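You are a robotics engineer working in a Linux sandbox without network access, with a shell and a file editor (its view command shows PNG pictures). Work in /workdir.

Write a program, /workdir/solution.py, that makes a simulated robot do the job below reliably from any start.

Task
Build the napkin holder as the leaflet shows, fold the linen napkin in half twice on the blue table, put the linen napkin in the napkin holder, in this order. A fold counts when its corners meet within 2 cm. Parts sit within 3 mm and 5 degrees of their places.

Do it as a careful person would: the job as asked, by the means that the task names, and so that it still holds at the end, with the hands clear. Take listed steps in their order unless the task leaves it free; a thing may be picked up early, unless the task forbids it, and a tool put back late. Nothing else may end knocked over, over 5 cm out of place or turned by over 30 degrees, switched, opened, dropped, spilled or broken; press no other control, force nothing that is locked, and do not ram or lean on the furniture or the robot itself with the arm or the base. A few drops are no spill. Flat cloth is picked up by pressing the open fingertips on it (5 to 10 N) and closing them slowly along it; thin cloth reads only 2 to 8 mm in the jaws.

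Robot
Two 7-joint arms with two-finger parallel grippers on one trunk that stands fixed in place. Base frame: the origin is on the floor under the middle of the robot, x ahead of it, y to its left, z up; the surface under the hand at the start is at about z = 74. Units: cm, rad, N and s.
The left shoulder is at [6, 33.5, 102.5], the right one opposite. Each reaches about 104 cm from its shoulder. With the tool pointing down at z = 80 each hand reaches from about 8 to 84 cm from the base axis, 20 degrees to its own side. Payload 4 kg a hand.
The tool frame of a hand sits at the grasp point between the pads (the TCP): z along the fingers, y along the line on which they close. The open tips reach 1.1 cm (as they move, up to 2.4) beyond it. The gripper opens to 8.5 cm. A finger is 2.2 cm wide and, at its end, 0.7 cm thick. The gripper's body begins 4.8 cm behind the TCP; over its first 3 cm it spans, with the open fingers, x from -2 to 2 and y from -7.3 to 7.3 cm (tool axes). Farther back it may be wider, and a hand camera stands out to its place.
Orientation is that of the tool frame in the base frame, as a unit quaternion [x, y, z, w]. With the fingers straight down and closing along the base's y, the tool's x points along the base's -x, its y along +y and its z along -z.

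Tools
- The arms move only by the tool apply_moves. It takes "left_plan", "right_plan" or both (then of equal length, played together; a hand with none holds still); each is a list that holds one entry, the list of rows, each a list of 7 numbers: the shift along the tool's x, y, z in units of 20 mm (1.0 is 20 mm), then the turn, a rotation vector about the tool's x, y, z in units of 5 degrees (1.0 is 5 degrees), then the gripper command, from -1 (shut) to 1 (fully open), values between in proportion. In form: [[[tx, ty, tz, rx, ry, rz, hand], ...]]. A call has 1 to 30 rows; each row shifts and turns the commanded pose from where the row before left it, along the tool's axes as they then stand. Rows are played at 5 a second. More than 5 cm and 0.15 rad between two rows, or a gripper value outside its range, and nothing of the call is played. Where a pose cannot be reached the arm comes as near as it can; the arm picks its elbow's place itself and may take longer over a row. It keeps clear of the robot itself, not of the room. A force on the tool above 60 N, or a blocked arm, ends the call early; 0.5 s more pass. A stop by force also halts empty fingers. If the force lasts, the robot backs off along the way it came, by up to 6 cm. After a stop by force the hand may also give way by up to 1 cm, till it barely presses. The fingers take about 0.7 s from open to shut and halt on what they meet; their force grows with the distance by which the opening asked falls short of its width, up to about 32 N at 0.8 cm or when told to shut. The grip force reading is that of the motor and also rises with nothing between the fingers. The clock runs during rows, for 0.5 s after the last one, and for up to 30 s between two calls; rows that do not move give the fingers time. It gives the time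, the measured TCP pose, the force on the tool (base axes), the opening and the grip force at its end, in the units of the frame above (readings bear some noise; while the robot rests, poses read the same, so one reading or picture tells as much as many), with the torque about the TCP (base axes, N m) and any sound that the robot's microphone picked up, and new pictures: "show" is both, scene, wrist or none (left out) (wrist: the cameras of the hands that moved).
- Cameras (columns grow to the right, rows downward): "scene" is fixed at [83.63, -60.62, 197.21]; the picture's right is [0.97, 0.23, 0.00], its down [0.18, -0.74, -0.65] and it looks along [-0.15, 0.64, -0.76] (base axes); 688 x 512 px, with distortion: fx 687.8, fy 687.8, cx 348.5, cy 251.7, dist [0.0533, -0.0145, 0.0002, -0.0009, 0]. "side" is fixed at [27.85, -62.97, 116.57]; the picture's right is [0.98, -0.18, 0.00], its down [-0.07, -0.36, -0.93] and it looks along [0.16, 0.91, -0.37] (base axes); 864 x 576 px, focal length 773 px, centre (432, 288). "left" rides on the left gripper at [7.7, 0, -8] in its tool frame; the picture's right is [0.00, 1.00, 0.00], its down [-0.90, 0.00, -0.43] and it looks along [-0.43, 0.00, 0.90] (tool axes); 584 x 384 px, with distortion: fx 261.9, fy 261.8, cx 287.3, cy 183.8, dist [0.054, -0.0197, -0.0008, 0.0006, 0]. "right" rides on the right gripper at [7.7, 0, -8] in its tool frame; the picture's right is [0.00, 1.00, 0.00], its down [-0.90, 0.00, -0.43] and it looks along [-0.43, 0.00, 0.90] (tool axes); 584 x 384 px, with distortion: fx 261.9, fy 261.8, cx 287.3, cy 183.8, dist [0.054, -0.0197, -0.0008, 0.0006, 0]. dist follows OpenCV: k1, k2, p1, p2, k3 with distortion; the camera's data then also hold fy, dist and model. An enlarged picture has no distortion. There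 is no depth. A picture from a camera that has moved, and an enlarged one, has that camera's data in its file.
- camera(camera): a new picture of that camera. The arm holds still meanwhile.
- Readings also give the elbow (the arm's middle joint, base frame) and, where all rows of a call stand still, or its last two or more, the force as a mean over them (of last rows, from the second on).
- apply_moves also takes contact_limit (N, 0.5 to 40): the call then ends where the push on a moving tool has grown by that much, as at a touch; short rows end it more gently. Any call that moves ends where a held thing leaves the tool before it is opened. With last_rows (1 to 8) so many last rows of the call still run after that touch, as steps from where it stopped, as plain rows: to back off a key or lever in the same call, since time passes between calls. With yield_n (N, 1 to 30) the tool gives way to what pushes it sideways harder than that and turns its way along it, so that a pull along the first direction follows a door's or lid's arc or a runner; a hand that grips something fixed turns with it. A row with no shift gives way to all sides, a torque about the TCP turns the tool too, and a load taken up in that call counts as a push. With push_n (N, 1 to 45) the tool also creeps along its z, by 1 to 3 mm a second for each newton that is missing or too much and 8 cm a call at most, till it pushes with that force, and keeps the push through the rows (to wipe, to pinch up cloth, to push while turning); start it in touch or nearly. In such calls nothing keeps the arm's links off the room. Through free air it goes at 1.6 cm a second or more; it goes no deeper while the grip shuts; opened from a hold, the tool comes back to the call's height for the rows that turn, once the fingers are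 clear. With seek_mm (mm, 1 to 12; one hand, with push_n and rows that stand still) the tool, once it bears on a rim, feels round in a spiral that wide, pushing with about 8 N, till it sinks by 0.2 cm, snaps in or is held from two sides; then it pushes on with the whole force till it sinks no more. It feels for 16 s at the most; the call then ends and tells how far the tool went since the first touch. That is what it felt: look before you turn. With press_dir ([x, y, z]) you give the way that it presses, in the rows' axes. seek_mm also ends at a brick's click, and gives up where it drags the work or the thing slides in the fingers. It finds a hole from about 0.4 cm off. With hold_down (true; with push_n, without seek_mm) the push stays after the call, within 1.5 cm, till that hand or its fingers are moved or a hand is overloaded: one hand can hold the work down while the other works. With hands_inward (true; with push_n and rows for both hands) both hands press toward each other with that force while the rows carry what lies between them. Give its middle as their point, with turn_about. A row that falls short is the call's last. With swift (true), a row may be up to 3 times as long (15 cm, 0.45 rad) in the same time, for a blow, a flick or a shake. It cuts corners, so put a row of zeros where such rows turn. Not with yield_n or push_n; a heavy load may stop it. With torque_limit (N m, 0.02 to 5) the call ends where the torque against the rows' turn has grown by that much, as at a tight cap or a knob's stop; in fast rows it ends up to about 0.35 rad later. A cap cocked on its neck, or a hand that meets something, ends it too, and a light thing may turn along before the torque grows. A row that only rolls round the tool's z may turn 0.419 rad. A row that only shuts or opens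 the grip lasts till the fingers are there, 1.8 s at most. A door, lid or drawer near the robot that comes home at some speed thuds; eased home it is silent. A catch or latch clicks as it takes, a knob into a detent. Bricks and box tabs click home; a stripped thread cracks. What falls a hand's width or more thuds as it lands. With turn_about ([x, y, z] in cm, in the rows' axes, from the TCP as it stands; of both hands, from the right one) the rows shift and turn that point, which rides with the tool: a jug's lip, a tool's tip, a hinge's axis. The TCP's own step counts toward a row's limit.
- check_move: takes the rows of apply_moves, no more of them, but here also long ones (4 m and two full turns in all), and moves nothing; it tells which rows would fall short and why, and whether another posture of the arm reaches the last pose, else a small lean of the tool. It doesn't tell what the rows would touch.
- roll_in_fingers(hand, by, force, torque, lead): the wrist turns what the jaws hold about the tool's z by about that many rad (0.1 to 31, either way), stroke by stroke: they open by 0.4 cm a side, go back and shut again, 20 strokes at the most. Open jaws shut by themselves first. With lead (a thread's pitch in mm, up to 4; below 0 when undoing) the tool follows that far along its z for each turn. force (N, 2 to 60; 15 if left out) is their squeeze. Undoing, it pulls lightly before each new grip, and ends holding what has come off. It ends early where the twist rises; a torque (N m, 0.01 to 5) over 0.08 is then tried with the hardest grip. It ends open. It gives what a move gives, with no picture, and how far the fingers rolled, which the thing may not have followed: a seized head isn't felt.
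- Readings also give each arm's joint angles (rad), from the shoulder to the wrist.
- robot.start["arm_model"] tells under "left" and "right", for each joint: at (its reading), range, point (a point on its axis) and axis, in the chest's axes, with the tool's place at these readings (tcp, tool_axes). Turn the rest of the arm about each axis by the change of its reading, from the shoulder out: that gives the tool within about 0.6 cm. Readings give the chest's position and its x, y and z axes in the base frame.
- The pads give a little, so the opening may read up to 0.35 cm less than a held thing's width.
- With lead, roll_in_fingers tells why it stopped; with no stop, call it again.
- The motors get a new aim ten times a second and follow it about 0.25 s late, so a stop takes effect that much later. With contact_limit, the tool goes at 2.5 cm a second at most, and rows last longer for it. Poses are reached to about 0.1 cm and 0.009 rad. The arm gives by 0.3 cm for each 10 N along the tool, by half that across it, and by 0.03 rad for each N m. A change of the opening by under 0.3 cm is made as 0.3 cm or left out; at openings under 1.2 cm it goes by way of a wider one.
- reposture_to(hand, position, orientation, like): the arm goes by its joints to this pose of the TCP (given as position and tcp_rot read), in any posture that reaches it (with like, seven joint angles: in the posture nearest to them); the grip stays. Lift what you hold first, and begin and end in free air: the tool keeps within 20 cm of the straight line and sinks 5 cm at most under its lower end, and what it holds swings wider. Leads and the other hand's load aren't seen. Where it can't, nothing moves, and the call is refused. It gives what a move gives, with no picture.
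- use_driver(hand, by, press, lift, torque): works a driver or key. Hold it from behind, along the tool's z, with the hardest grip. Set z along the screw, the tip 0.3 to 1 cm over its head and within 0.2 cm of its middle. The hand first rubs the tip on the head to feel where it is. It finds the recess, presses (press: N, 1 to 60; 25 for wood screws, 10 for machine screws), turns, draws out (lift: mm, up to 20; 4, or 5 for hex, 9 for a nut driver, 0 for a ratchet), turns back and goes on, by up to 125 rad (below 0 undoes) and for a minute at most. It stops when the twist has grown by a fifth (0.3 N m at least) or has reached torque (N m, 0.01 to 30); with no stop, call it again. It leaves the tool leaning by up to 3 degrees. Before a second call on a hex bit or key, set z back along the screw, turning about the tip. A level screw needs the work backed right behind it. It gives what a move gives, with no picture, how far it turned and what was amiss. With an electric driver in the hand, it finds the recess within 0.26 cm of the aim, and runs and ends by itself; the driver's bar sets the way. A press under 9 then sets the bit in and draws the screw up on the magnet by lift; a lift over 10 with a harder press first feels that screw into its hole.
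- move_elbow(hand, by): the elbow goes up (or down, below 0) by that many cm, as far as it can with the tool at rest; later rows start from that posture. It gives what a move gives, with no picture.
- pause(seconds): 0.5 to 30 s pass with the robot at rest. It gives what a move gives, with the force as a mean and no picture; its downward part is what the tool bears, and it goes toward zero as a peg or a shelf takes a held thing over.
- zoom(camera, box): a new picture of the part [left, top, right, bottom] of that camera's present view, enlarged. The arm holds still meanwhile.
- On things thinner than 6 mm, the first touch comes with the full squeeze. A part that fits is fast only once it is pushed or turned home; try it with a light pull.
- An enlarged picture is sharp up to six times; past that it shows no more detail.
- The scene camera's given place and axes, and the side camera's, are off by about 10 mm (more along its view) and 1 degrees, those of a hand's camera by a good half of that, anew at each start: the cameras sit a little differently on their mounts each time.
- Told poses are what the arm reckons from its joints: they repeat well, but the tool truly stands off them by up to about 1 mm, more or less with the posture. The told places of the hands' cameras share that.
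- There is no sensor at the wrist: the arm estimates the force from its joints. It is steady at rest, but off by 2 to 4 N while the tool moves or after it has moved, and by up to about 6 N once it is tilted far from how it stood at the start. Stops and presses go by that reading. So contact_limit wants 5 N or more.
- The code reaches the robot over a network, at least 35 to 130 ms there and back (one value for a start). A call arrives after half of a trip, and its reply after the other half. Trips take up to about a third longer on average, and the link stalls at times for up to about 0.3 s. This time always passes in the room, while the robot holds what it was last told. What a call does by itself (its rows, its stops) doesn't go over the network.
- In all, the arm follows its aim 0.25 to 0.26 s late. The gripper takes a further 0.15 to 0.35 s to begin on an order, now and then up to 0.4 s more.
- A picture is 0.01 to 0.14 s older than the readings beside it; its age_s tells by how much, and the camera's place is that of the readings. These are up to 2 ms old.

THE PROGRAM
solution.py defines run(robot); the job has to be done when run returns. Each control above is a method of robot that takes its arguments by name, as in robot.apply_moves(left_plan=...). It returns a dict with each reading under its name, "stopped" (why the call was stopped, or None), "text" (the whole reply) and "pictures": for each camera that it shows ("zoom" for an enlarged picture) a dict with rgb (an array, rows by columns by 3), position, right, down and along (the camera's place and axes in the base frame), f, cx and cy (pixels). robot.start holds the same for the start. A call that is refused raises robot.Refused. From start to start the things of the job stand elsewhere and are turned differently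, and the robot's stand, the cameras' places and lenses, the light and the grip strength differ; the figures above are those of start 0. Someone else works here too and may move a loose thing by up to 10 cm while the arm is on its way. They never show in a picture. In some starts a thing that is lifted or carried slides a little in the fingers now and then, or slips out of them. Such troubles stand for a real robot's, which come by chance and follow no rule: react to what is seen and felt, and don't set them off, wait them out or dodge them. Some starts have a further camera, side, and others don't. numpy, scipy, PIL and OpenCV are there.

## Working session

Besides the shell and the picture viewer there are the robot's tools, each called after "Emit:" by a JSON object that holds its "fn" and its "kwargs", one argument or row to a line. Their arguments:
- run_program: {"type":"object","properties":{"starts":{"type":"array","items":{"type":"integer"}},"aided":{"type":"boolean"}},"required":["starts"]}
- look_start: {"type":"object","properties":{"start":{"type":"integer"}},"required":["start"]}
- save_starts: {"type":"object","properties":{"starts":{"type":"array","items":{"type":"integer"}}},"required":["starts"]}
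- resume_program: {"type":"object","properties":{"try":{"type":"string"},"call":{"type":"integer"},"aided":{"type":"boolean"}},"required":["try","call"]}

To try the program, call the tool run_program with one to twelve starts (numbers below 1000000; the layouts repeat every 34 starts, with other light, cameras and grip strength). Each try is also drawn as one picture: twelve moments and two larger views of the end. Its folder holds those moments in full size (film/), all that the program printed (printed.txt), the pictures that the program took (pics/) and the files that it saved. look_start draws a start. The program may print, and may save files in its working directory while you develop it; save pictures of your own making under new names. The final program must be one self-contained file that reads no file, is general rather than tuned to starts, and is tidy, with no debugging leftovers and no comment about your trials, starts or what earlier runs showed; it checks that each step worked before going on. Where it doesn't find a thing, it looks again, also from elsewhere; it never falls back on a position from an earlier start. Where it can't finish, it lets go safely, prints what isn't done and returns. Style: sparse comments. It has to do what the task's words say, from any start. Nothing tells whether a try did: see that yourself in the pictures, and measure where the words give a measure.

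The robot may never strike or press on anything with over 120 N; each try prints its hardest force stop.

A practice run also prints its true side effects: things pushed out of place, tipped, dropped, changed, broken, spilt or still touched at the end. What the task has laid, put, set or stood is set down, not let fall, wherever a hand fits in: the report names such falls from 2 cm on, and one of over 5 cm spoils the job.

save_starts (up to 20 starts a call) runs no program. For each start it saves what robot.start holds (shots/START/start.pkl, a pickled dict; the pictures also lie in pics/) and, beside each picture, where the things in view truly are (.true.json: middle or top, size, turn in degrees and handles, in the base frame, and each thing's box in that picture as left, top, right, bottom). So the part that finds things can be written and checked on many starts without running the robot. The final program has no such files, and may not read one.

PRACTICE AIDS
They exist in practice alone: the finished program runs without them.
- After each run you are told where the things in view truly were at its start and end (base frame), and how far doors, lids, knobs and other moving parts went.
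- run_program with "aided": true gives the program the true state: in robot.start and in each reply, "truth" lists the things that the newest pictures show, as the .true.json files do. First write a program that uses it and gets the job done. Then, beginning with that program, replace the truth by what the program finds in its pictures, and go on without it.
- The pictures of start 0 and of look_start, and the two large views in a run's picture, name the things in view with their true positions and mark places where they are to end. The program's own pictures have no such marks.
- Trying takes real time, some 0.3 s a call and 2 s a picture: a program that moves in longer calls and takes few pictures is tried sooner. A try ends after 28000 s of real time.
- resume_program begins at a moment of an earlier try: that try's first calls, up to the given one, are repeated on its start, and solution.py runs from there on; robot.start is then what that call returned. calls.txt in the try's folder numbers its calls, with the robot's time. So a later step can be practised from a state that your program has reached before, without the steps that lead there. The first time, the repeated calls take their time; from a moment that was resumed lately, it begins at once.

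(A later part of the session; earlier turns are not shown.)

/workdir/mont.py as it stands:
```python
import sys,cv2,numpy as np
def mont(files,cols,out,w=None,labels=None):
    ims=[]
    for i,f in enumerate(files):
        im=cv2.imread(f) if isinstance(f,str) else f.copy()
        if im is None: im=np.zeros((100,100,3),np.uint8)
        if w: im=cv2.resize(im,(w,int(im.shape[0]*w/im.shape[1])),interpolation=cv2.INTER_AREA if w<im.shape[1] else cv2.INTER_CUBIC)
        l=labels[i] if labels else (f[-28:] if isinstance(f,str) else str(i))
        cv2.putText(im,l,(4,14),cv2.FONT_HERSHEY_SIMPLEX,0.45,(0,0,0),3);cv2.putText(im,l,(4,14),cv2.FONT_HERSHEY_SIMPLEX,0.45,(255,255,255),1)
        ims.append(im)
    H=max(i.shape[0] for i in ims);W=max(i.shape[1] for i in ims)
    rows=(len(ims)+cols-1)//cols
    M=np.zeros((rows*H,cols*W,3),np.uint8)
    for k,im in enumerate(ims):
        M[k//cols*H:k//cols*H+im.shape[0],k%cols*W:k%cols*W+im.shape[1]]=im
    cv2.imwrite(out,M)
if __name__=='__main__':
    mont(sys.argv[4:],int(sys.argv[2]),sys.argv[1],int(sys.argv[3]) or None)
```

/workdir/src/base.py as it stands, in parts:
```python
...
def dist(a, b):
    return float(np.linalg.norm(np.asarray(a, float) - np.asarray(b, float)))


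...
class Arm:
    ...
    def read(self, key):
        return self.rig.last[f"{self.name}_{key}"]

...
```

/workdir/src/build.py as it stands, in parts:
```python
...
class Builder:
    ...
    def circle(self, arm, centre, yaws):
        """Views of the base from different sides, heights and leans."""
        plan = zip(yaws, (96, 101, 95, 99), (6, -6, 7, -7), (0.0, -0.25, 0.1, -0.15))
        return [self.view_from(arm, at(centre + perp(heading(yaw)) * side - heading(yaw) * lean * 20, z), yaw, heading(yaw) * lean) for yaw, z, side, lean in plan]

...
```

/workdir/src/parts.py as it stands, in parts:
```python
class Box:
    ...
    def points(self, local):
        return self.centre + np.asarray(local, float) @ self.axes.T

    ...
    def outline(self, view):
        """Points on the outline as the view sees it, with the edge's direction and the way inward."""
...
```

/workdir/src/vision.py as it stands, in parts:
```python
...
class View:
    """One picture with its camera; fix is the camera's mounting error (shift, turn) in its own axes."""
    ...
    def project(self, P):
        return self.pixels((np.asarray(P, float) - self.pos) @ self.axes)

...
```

```bash
cd /workdir; cat runs/014_start0/log.txt | cut -c1-220
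```

```text
[40s c28 v13] cal 0.95 [ 0.06 -0.15 -0.11  0.13  0.56  0.05] err [-0.02 -0.11  0.  ] -0 tilt 0/0.0
[40s c28 v13] parts 21.2[65.44 47.39 75.8 ] 21.2[47.73 41.4  75.8 ] 21.2[56.77 28.4  75.8 ] 2.0[42.26 47.56 76.4 ] 2.0[47.15 35.62 76.4 ] 2.0[53.56 60.05 76.4 ] 2.0[38.28 51.12 76.4 ]
[48s c30 v14] part 0.95 err [ 0.06 -0.05  0.  ] 0 tilt 0/0.0
[54s c34 v14] lifted L p=[49.71 41.35 87.5 ] F=[ 1.8 -1.1 -0.5] w=1.2 gf=31.4
[57s c36 v15] grasp 1.00 err [ 0.04  0.   -0.63] -0 tilt 0/0.8 moved [ 0.03  0.03 -0.68] [ 0.01  1.12 -0.06]
[57s c36 v15] base 0.99 err [-0.01 -0.08  0.  ] -0 tilt 0/0.0
[61s c39 v15] hover [ 0.04 -0.    1.22] lean 0.02 L p=[59.87 18.09 81.3 ] F=[1.5 0.2 1. ] w=1.2 gf=31.1
   SEEK t: 79.6 left_position: [59.69, 18.16, 79.22] left_tcp_rot: [0.999, -0.043, 0.009, 0.0] left_ft_force: [4.3, 0.0, 8.7] left_mean force: [0.84, 0.02, 8.02] left_wrist_torque: [0.03, 0.32, -0.39] left_gripper_width:
[80s c40 v15] seek [-0.16  0.01 -0.85] L p=[59.69 18.16 79.22] F=[4.3 0.  8.7] w=1.24 gf=31.8
[88s c46 v15] press -0.03 L p=[58.31 18.32 80.92] F=[-4.2  2.9 20.8] w=0.0 gf=22.3
[93s c49 v16] part 1.00 err [-0.05 -0.02  0.  ] -0 tilt 0/0.0
[99s c53 v16] lifted L p=[65.33 45.37 87.55] F=[ 1.5 -0.7 -0.4] w=1.2 gf=31.6
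[102s c55 v17] grasp 0.80 err [-0.14 -0.05 -0.84] -1 tilt 0/0.0 moved [-0.05 -0.08 -0.83] [-0.01  0.33 -0.11]
[102s c55 v17] base 0.98 err [-0.06 -0.07  0.  ] 0 tilt 0/0.0
[107s c59 v17] hover [ 0.11 -0.05  1.28] lean 0.01 L p=[44.25  5.5  81.59] F=[ 1.9 -0.9 -0.3] w=1.2 gf=31.5
   STOP stopped in row 4 (left hand): it sank and bears again, or is held from two sides; the commanded pose is now the measured one
   SEEK t: 116.0 left_position: [43.78, 5.34, 79.43] left_tcp_rot: [-0.665, 0.746, -0.01, 0.01] left_ft_force: [2.1, 1.1, 1.0] left_mean force: [1.15, -0.38, 7.68] left_wrist_torque: [-0.12, 0.35, 0.14] left_gripper_widt
[116s c60 v17] seek [-0.27 -0.19 -0.87] L p=[43.78  5.34 79.43] F=[2.1 1.1 1. ] w=1.2 gf=31.6
[124s c66 v17] press -0.05 L p=[44.29  7.43 80.89] F=[-2.1  2.9 20. ] w=0.0 gf=25.0
[129s c69 v18] part 0.97 err [ 0.02 -0.02  0.  ] 0 tilt 0/0.0
[135s c73 v18] lifted L p=[58.71 28.98 87.58] F=[ 0.  -1.5  1.5] w=1.2 gf=31.7
[139s c75 v19] grasp 0.85 err [ 0.04  0.03 -0.2 ] -0 tilt 1/0.3 moved [ 0.05  0.11 -0.17] [-0.01 -0.35 -0.04]
[139s c75 v19] base 0.98 err [0.07 0.05 0.  ] -0 tilt 0/0.0
[143s c79 v19] hover [0.03 0.04 1.29] lean 0.02 L p=[68.62  6.82 80.87] F=[ 2.  -1.5 -0.2] w=1.2 gf=32.1
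   SEEK t: 161.0 left_position: [68.35, 6.81, 79.38] left_tcp_rot: [0.745, 0.667, -0.009, -0.002] left_ft_force: [-3.7, -0.5, 7.2] left_mean force: [0.43, 0.25, 8.09] left_wrist_torque: [-0.05, 0.24, 0.25] left_gripper_w
[161s c80 v19] seek [-0.28  0.05 -0.21] L p=[68.35  6.81 79.38] F=[-3.7 -0.5  7.2] w=1.2 gf=31.5
[170s c86 v19] press -0.02 L p=[68.64  4.63 80.93] F=[-0.6  1.8 18.5] w=0.0 gf=25.0
[177s c89 v20] part 0.84 err [ 0.02 -0.05  0.  ] 1 tilt 0/0.0
[183s c93 v20] lifted L p=[38.2  50.99 88.75] F=[1.2 0.8 0.6] w=1.99 gf=31.9
[187s c95 v21] grasp 1.00 err [-0.08  0.11 -0.14] 0 tilt 0/1.8 moved [ 0.02  0.15 -0.18] [-0.01  2.02  0.  ]
[187s c95 v21] base 0.92 err [-0.03 -0.01  0.  ] 0 tilt 0/0.0
[190s c98 v21] hover [-0.01  0.03  1.46] lean 0.03 L p=[42.51 -4.64 81.94] F=[-0.3  0.   0.7] w=1.99 gf=31.9
   STOP stopped in row 4 (left hand): it sank and bears again, or is held from two sides; the commanded pose is now the measured one
   SEEK t: 194.0 left_position: [42.47, -4.63, 80.32] left_tcp_rot: [-0.669, 0.743, -0.009, -0.005] left_ft_force: [3.0, -1.0, 0.7] left_mean force: [1.0, 0.72, 6.19] left_wrist_torque: [0.08, 0.45, -0.08] left_gripper_w
[194s c99 v21] seek [-0.03  0.07 -0.16] L p=[42.47 -4.63 80.32] F=[ 3.  -1.   0.7] w=1.99 gf=31.3
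[202s c105 v21] press -0.06 L p=[42.39 -5.02 81.79] F=[-3.6  5.1 20. ] w=0.0 gf=22.2
[207s c108 v22] part 0.76 err [-0.03 -0.    0.  ] 1 tilt 0/0.0
[213s c112 v22] lifted L p=[42.21 47.55 88.71] F=[ 2.4 -0.3  1.5] w=1.99 gf=31.3
[216s c114 v23] grasp 0.86 err [-0.11 -0.1  -0.07] -0 tilt 0/3.6 moved [-0.    0.03 -0.07] [-0.   -3.29 -0.02]
[216s c114 v23] base 1.00 err [-0.03 -0.04  0.  ] 0 tilt 0/0.0
[218s c116 v23] hover [0.02 0.02 1.55] lean 0.06 L p=[45.07 19.39 81.9 ] F=[ 1.2 -0.4  2.4] w=1.99 gf=31.6
   STOP stopped in row 4 (left hand): it sank and bears again, or is held from two sides; the commanded pose is now the measured one
   SEEK t: 221.3 left_position: [45.0, 19.25, 80.36] left_tcp_rot: [-0.671, 0.741, 0.013, 0.022] left_ft_force: [0.2, -0.6, 1.9] left_mean force: [-0.4, -1.06, 6.97] left_wrist_torque: [-0.01, 0.06, 0.05] left_gripper_wi
[221s c117 v23] seek [-0.03 -0.16  0.01] L p=[45.   19.25 80.36] F=[ 0.2 -0.6  1.9] w=1.99 gf=31.4
[229s c123 v23] press -0.02 L p=[45.14 20.45 81.87] F=[-2.7  2.5 20.7] w=0.0 gf=22.6
[233s c126 v24] part 0.74 err [-0.06 -0.02  0.  ] 1 tilt 0/0.0
[239s c130 v24] lifted L p=[47.01 35.56 88.69] F=[ 0.8 -1.4  1.4] w=1.99 gf=31.8
[242s c132 v25] grasp 0.71 err [-0.05 -0.27 -0.1 ] -0 tilt 0/1.6 moved [-0.07 -0.07 -0.05] [-0.05 -1.69 -0.  ]
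[242s c132 v25] base 1.00 err [-0.05 -0.05  0.  ] 0 tilt 0/0.0
[245s c135 v25] hover [-0.06 -0.03  1.5 ] lean 0.03 L p=[69.22 16.97 81.85] F=[ 3.4 -0.4  1.1] w=1.99 gf=31.4
   STOP stopped in row 4 (left hand): it sank and bears again, or is held from two sides; the commanded pose is now the measured one
   SEEK t: 248.4 left_position: [69.37, 16.85, 80.33] left_tcp_rot: [-0.668, 0.744, 0.008, -0.002] left_ft_force: [3.9, -1.2, 3.3] left_mean force: [1.98, -1.43, 6.12] left_wrist_torque: [0.05, 0.38, 0.13] left_gripper_w
[248s c136 v25] seek [ 0.05 -0.21 -0.02] L p=[69.37 16.85 80.33] F=[ 3.9 -1.2  3.3] w=1.99 gf=31.8
[257s c142 v25] press -0.00 L p=[69.44 17.15 81.84] F=[-2.9  2.3 19.8] w=0.0 gf=22.6
[261s c145 v26] part 0.84 err [ 0.   -0.05  0.  ] -1 tilt 0/0.0
[267s c149 v26] lifted L p=[53.09 60.61 88.59] F=[ 1.3 -0.3  0.8] w=1.99 gf=31.7
[272s c151 v27] grasp 0.58 err [-0.01  0.   -0.2 ] 0 tilt 0/1.0 moved [-0.01  0.04 -0.16] [-0.06  1.31 -0.01]
[272s c151 v27] base 0.94 err [-0.07  0.13  0.  ] -0 tilt 0/0.0
[275s c154 v27] hover [-0.05  0.03  1.51] lean 0.30 L p=[66.69 -6.32 81.64] F=[1.3 0.3 0.4] w=1.99 gf=32.2
   STOP stopped in row 4 (left hand): it sank and bears again, or is held from two sides; the commanded pose is now the measured one
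   SEEK t: 277.7 left_position: [66.88, -6.44, 80.17] left_tcp_rot: [-0.663, 0.732, -0.104, -0.116] left_ft_force: [1.1, -0.5, 4.0] left_mean force: [0.96, -0.56, 6.22] left_wrist_torque: [0.1, 0.15, 0.06] left_gripper_w
[278s c155 v27] seek [ 0.12 -0.12  0.05] L p=[66.88 -6.44 80.17] F=[ 1.1 -0.5  4. ] w=1.99 gf=32.0
[287s c161 v27] press 0.01 L p=[66.77 -7.25 82.04] F=[-4.2  5.2 19.1] w=0.0 gf=22.2
```

```bash
cd /workdir; for s in 23 27; do echo == $s; grep -B7 -A3 failed runs/014_start$s/log.txt | grep -v SEEK | cut -c1-170; done; echo == 28;  grep -v SEEK runs/014_start28/log.txt | grep -v 'it sank' | tail -42 | cut -c1-190; cat runs/014*/log.txt | grep grasp | awk '{print $5,$0}' | cut -c1-130 | sort | head -12
```

```text
== 23
   STOP stopped in row 4 (left hand): it sank and bears again, or is held from two sides; the commanded pose is now the measured one
[100s c60 v17] seek [ 0.09  0.13 -0.23] L p=[42.61 16.02 79.39] F=[0.8 0.3 1.4] w=1.19 gf=36.9
[107s c66 v17] press -0.04 L p=[43.28 16.79 80.95] F=[-4.4  1.4 19.8] w=0.0 gf=27.2
[111s c69 v18] part 0.87 err [0.07 0.07 0.  ] 0 tilt 0/0.0
   STOP stopped in row 3 (left hand): the held thing left the tool; the commanded pose is now the measured one
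[116s c73 v18] lifted L p=[55.   44.75 87.48] F=[ 0.  -0.2 -1. ] w=0.0 gf=26.5
[116s c73 v18] failed 
   STOP stopped in row 2 (left hand): the held thing left the tool; the commanded pose is now the measured one
[134s c84 v23] parts 21.2[54.35 46.25 75.8 ] 2.0[49.46 40.52 76.4 ] 2.0[61.26 34.96 76.4 ] 2.0[38.08 36.06 76.4 ] 2.0[51.24 60.59 76.4 ]
[138s c86 v24] part 1.00 err [0.05 0.02 0.  ] -1 tilt 0/0.0
== 27
[62s c41 v15] hover [ 0.08 -0.03  1.21] lean 0.00 L p=[54.12  5.97 80.76] F=[-0.9  0.9 -0.4] w=1.2 gf=38.9
[80s c42 v15] seek [-0.24  0.04 -0.17] L p=[53.75  6.06 79.38] F=[ 1.7 -7.6  8.1] w=1.2 gf=38.7
[88s c48 v15] press -0.12 L p=[54.98  7.74 80.82] F=[-3.8  1.9 20.6] w=0.0 gf=31.2
[93s c51 v16] part 1.00 err [-0.08  0.05  0.  ] 0 tilt 0/0.0
[98s c55 v16] lifted L p=[57.75 58.3  87.47] F=[ 2.2 -1.  -1.9] w=1.2 gf=38.8
   STOP stopped in row 8 (left hand): the held thing left the tool; the commanded pose is now the measured one
[100s c56 v16] failed 
[112s c66 v21] parts 21.2[52.45 43.48 75.8 ] 21.2[43.1  53.64 75.8 ] 2.0[30.46 36.5  76.4 ] 2.0[39.05 60.1  76.4 ] 2.0[30.62 56.55 76.4 ] 2.0[33.33 64.19 76.4 ]
[121s c69 v22] part 1.00 err [0.01 0.05 0.  ] -0 tilt 0/0.0
[126s c73 v22] lifted L p=[53.33 41.76 87.52] F=[ 0.6 -0.2 -0.7] w=1.2 gf=38.8
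== 28
[145s c81 v19] seek [-0.14  0.24 -0.87] L p=[53.25 -8.6  79.41] F=[-0.1 -2.1  1.7] w=1.19 gf=25.0
[153s c87 v19] press -0.05 L p=[51.79 -8.81 80.9 ] F=[-6.1  2.2 20.3] w=0.0 gf=19.4
[157s c90 v20] part 0.79 err [ 0.12 -0.09  0.  ] -2 tilt 0/0.0
[163s c94 v20] lifted L p=[59.68 23.21 88.67] F=[-1.2 -2.  -1.7] w=1.99 gf=24.4
[165s c96 v21] grasp 0.75 err [-0.02  0.05 -0.22] -0 tilt 1/0.7 moved [-0.11  0.   -0.27] [-0.02  0.67  0.  ]
[165s c96 v21] base 0.83 err [-0.44  0.07  0.  ] 0 tilt 0/0.0
[168s c99 v21] hover [0.   0.01 1.53] lean 0.03 L p=[65.01 14.82 82.04] F=[-0.4 -2.2  0.2] w=1.99 gf=25.0
[176s c100 v21] seek [ 0.47  0.06 -0.26] L p=[65.49 14.89 80.25] F=[ 0.5 -2.6  2.5] w=1.99 gf=24.8
[186s c106 v21] press -0.05 L p=[65.43 14.79 81.8 ] F=[-7.2  0.4 19.5] w=0.0 gf=15.0
[191s c109 v22] part 0.82 err [0.02 0.09 0.  ] -1 tilt 0/0.0
[198s c113 v22] lifted L p=[61.56 59.17 88.55] F=[-0.4 -0.4  0.5] w=1.99 gf=24.9
[203s c115 v23] grasp 0.83 err [ 0.18 -0.49 -0.03] 1 tilt 1/0.5 moved [ 0.11 -0.47 -0.01] [-0.01  0.53 -0.  ]
[203s c115 v23] base 0.88 err [-0.16  0.14  0.  ] -0 tilt 0/0.0
[206s c117 v23] hover [-0.03  0.01  1.51] lean 0.16 L p=[62.51 -8.98 81.78] F=[-0.3 -2.6  0.9] w=1.99 gf=25.0
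[217s c118 v23] seek [-0.06 -0.29  0.24] L p=[62.46 -9.19 80.49] F=[ 0.6 -1.9  1.6] w=1.99 gf=24.1
[225s c124 v23] press -0.02 L p=[63.88 -9.47 81.95] F=[-4.1  1.  18.3] w=0.0 gf=14.8
[230s c127 v24] part 0.84 err [-0.1   0.04  0.  ] -1 tilt 0/0.0
[236s c131 v24] lifted L p=[41.51 27.37 88.75] F=[-1.  -1.5  1.9] w=1.99 gf=25.0
[238s c133 v25] grasp 1.00 err [-0.41  0.05 -0.65] -0 tilt 0/0.3 moved [-0.31  0.   -0.68] [-0.05  0.12 -0.  ]
[238s c133 v25] base 1.00 err [ 0.05 -0.04  0.  ] 0 tilt 0/0.0
[243s c137 v25] hover [0.01 0.01 1.52] lean 0.00 L p=[41.37 16.8  82.5 ] F=[-0.7 -0.9  1.2] w=1.99 gf=24.4
[250s c138 v25] seek [ 0.09 -0.7   0.51] L p=[41.42 16.1  81.49] F=[ 0.7 -2.   7.3] w=1.99 gf=24.7
[257s c144 v25] press 1.11 L p=[41.05 16.87 82.95] F=[-5.   0.7 20. ] w=0.0 gf=14.9
[258s c145 v25] failed 
[273s c155 v30] parts 2.0[46.24 29.68 76.4 ]
[280s c157 v31] part 0.97 err [0.01 0.11 0.  ] -1 tilt 0/0.0
[286s c161 v31] lifted L p=[46.31 29.77 88.59] F=[-0.6 -2.1  1.1] w=1.99 gf=25.1
[289s c163 v32] grasp 0.71 err [-0.    0.75  0.8 ] 0 tilt 1/6.7 moved [0.03 0.68 0.83] [ 0.08  6.68 -0.02]
[289s c163 v32] base 0.85 err [-0.03  0.07  0.  ] 1 tilt 0/0.0
   STOP stopped in row 1 (left hand): the force on the tool passed its limit at 81 N (the readings are from after the stop); the commanded pose is now the measured one
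[293s c167 v32] hover [ 0.44 -0.19  2.36] lean 0.11 L p=[41.33 15.62 81.74] F=[ 3.  -2.6 21.7] w=1.99 gf=25.0
[310s c168 v32] seek [0.56 0.09 2.23] L p=[41.53 15.88 81.6 ] F=[-7.2 -3.5  8.4] w=1.99 gf=24.6
[313s c171 v33] grasp 0.81 err [-0.02  0.05 -0.35] 0 tilt 2/0.7 moved [-0.02 -0.27 -1.43] [ 0.02 -0.94  0.02]
[313s c171 v33] base 0.87 err [0.01 0.03 0.  ] 0 tilt 0/0.0
[316s c173 v33] hover [0.01 0.03 1.48] lean 0.10 L p=[41.18 16.16 82.29] F=[ 0.  -1.3  0.7] w=1.99 gf=24.6
[319s c174 v33] seek [ 0.01  0.09 -0.35] L p=[41.16 16.14 80.44] F=[-1.4 -0.9  1. ] w=1.99 gf=25.2
[327s c180 v33] press 1.17 L p=[41.24 17.45 83.12] F=[-3.4 -0.1 20. ] w=1.99 gf=24.8
[328s c181 v33] failed 
[345s c191 v38] parts 2.0[36.9  52.93 76.4 ]
[351s c193 v39] part 0.55 err [-0.49  1.35  1.4 ] 35 tilt 90/0.0
[351s c193 v39] failed 
[366s c203 v44] parts 
0.58 [146s c92 v25] grasp 0.58 err [ 0.    0.16 -0.  ] -1 tilt 0/0.7 moved [0.03 0.08 0.03] [ 0.01  0.37 -0.03]
0.58 [272s c151 v27] grasp 0.58 err [-0.01  0.   -0.2 ] 0 tilt 0/1.0 moved [-0.01  0.04 -0.16] [-0.06  1.31 -0.01]
0.58 [54s c36 v15] grasp 0.58 err [ 0.02 -0.03 -0.2 ] -0 tilt 1/1.1 moved [-0.12  0.05 -0.2 ] [ 0.01 -1.54  0.07]
0.58 [63s c37 v15] grasp 0.58 err [0.2  0.27 0.38] -1 tilt 3/4.8 moved [0.13 0.2  0.05] [-0.03  4.84 -0.13]
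0.67 [93s c57 v17] grasp 0.67 err [ 0.14  0.23 -0.14] -1 tilt 1/4.7 moved [ 0.18  0.13 -0.07] [-0.02  4.38  0.05]
0.69 [92s c56 v17] grasp 0.69 err [ 0.44  0.19 -1.62] -1 tilt 1/10.6 moved [ 0.51  0.24 -1.61] [  0.04 -10.4   -0.49]
0.71 [190s c98 v23] grasp 0.71 err [ 0.05 -0.08 -0.22] 1 tilt 0/2.8 moved [ 0.01 -0.01 -0.19] [ 0.01 -2.36  0.02]
0.71 [211s c112 v27] grasp 0.71 err [ 0.22 -0.07 -0.02] 0 tilt 1/2.9 moved [ 0.13 -0.11 -0.04] [-0.04 -2.99  0.02]
0.71 [242s c132 v25] grasp 0.71 err [-0.05 -0.27 -0.1 ] -0 tilt 0/1.6 moved [-0.07 -0.07 -0.05] [-0.05 -1.69 -0.  ]
0.71 [289s c163 v32] grasp 0.71 err [-0.    0.75  0.8 ] 0 tilt 1/6.7 moved [0.03 0.68 0.83] [ 0.08  6.68 -0.02]
0.73 [219s c130 v29] grasp 0.73 err [0.19 0.43 0.14] -0 tilt 1/3.2 moved [0.2  0.31 0.12] [ 0.06 -3.27  0.02]
0.75 [165s c96 v21] grasp 0.75 err [-0.02  0.05 -0.22] -0 tilt 1/0.7 moved [-0.11  0.   -0.27] [-0.02  0.67  0.  ]
```

```bash
cd /workdir; cat > lib.py <<'E'
exec(open('src/base.py').read()+open('src/vision.py').read()+open('src/parts.py').read())
import pickle,glob,sys,os
from mont import mont
np.set_printoptions(precision=2,suppress=True,linewidth=200)
def load(d):
    V=pickle.load(open(d+'/views.pkl','rb'))
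    for k,v in enumerate(V): v['file']=f'{d}/v{k:03d}.png'
    return V
def view(v,fix=None):
    pic=dict(v['pic']); pic['rgb']=cv2.imread(v['file'])[...,::-1].copy()
    return View(pic,v['fix'] if fix is None else fix,v['opening'])
def draw(im,vw,box,col=(0,255,0)):
    for u in vw.project(box.points(box.outline(vw)[:,0])): cv2.circle(im,tuple(np.round(np.clip(u,-1e3,2e3)*16).astype(int)),20,col,-1,shift=4)
E
cat > t3.py <<'E'
from lib import *
ims=[]
for d in sorted(glob.glob('runs/014*')):
    o=[]
    for k,v in enumerate(load(d)):
        if 'held' in v:
            size,c,A=v['held']; b=Box(size,v['p']+v['R']@c,v['R']@A)
            t=min([t for t in v['truth'] if 'centre' in t],key=lambda t:dist(t['centre'],b.centre))
            e=v['R'].T@(t['centre']-b.centre); o.append(f"{e[0]:.2f},{e[2]:.2f},{t['tilt']}")
            if d.endswith('28') or (d.endswith('t0') and k<18):
                vw=view(v); im=vw.rgb[...,::-1].copy(); draw(im,vw,b); ims.append(im)
    print(d[-7:],' | '.join(o))
mont(ims,4,'v/a.jpg',490)
E
python3 t3.py
```

```text
_start0 -0.01,0.04,0 | 0.02,-0.01,0 | 0.08,-0.03,1 | -0.05,0.04,0 | -0.15,0.00,0 | -0.20,-0.05,0 | -0.02,-0.05,0
start15 -0.16,-0.01,1 | -0.05,-0.02,0 | -0.06,-0.03,0 | -0.14,-0.03,1 | -0.25,-0.00,1 | -0.18,-0.01,1 | -0.07,-0.04,0
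start16 -0.01,-0.03,1 | -0.08,-0.03,0 | 0.02,0.03,1 | -0.05,-0.02,1 | 0.09,-0.02,0 | 0.02,-0.03,0 | -0.08,-0.02,0
start19 -0.10,-0.01,1 | 0.05,-0.10,1 | -0.04,-0.05,1 | -0.03,-0.19,1 | -0.08,-0.04,0 | -0.04,-0.22,2 | -0.06,-0.05,0 | -0.01,-0.06,1 | -0.19,-0.06,1
start23 0.09,0.33,3 | 0.06,-0.07,1 | 0.07,-0.02,0 | 0.05,0.03,0 | -0.10,0.02,1 | -0.05,-0.07,1 | 0.06,0.22,0
start27 0.03,0.05,1 | -0.05,0.01,0 | 0.07,0.45,4 | -0.06,0.02,1 | -0.12,-0.01,1 | -0.08,0.03,1 | 0.12,-0.06,0
start28 -0.04,0.01,1 | -0.05,0.02,0 | -0.18,0.05,0 | -0.08,0.05,1 | -0.07,-0.03,1 | 0.11,0.03,0 | -0.06,-0.03,1 | -0.45,1.03,2
_start3 0.11,0.00,1 | 0.08,-0.01,1 | -0.03,-0.06,0 | -0.03,0.00,1 | -0.12,-0.00,0 | -0.04,-0.03,0 | 0.02,-0.04,0
```

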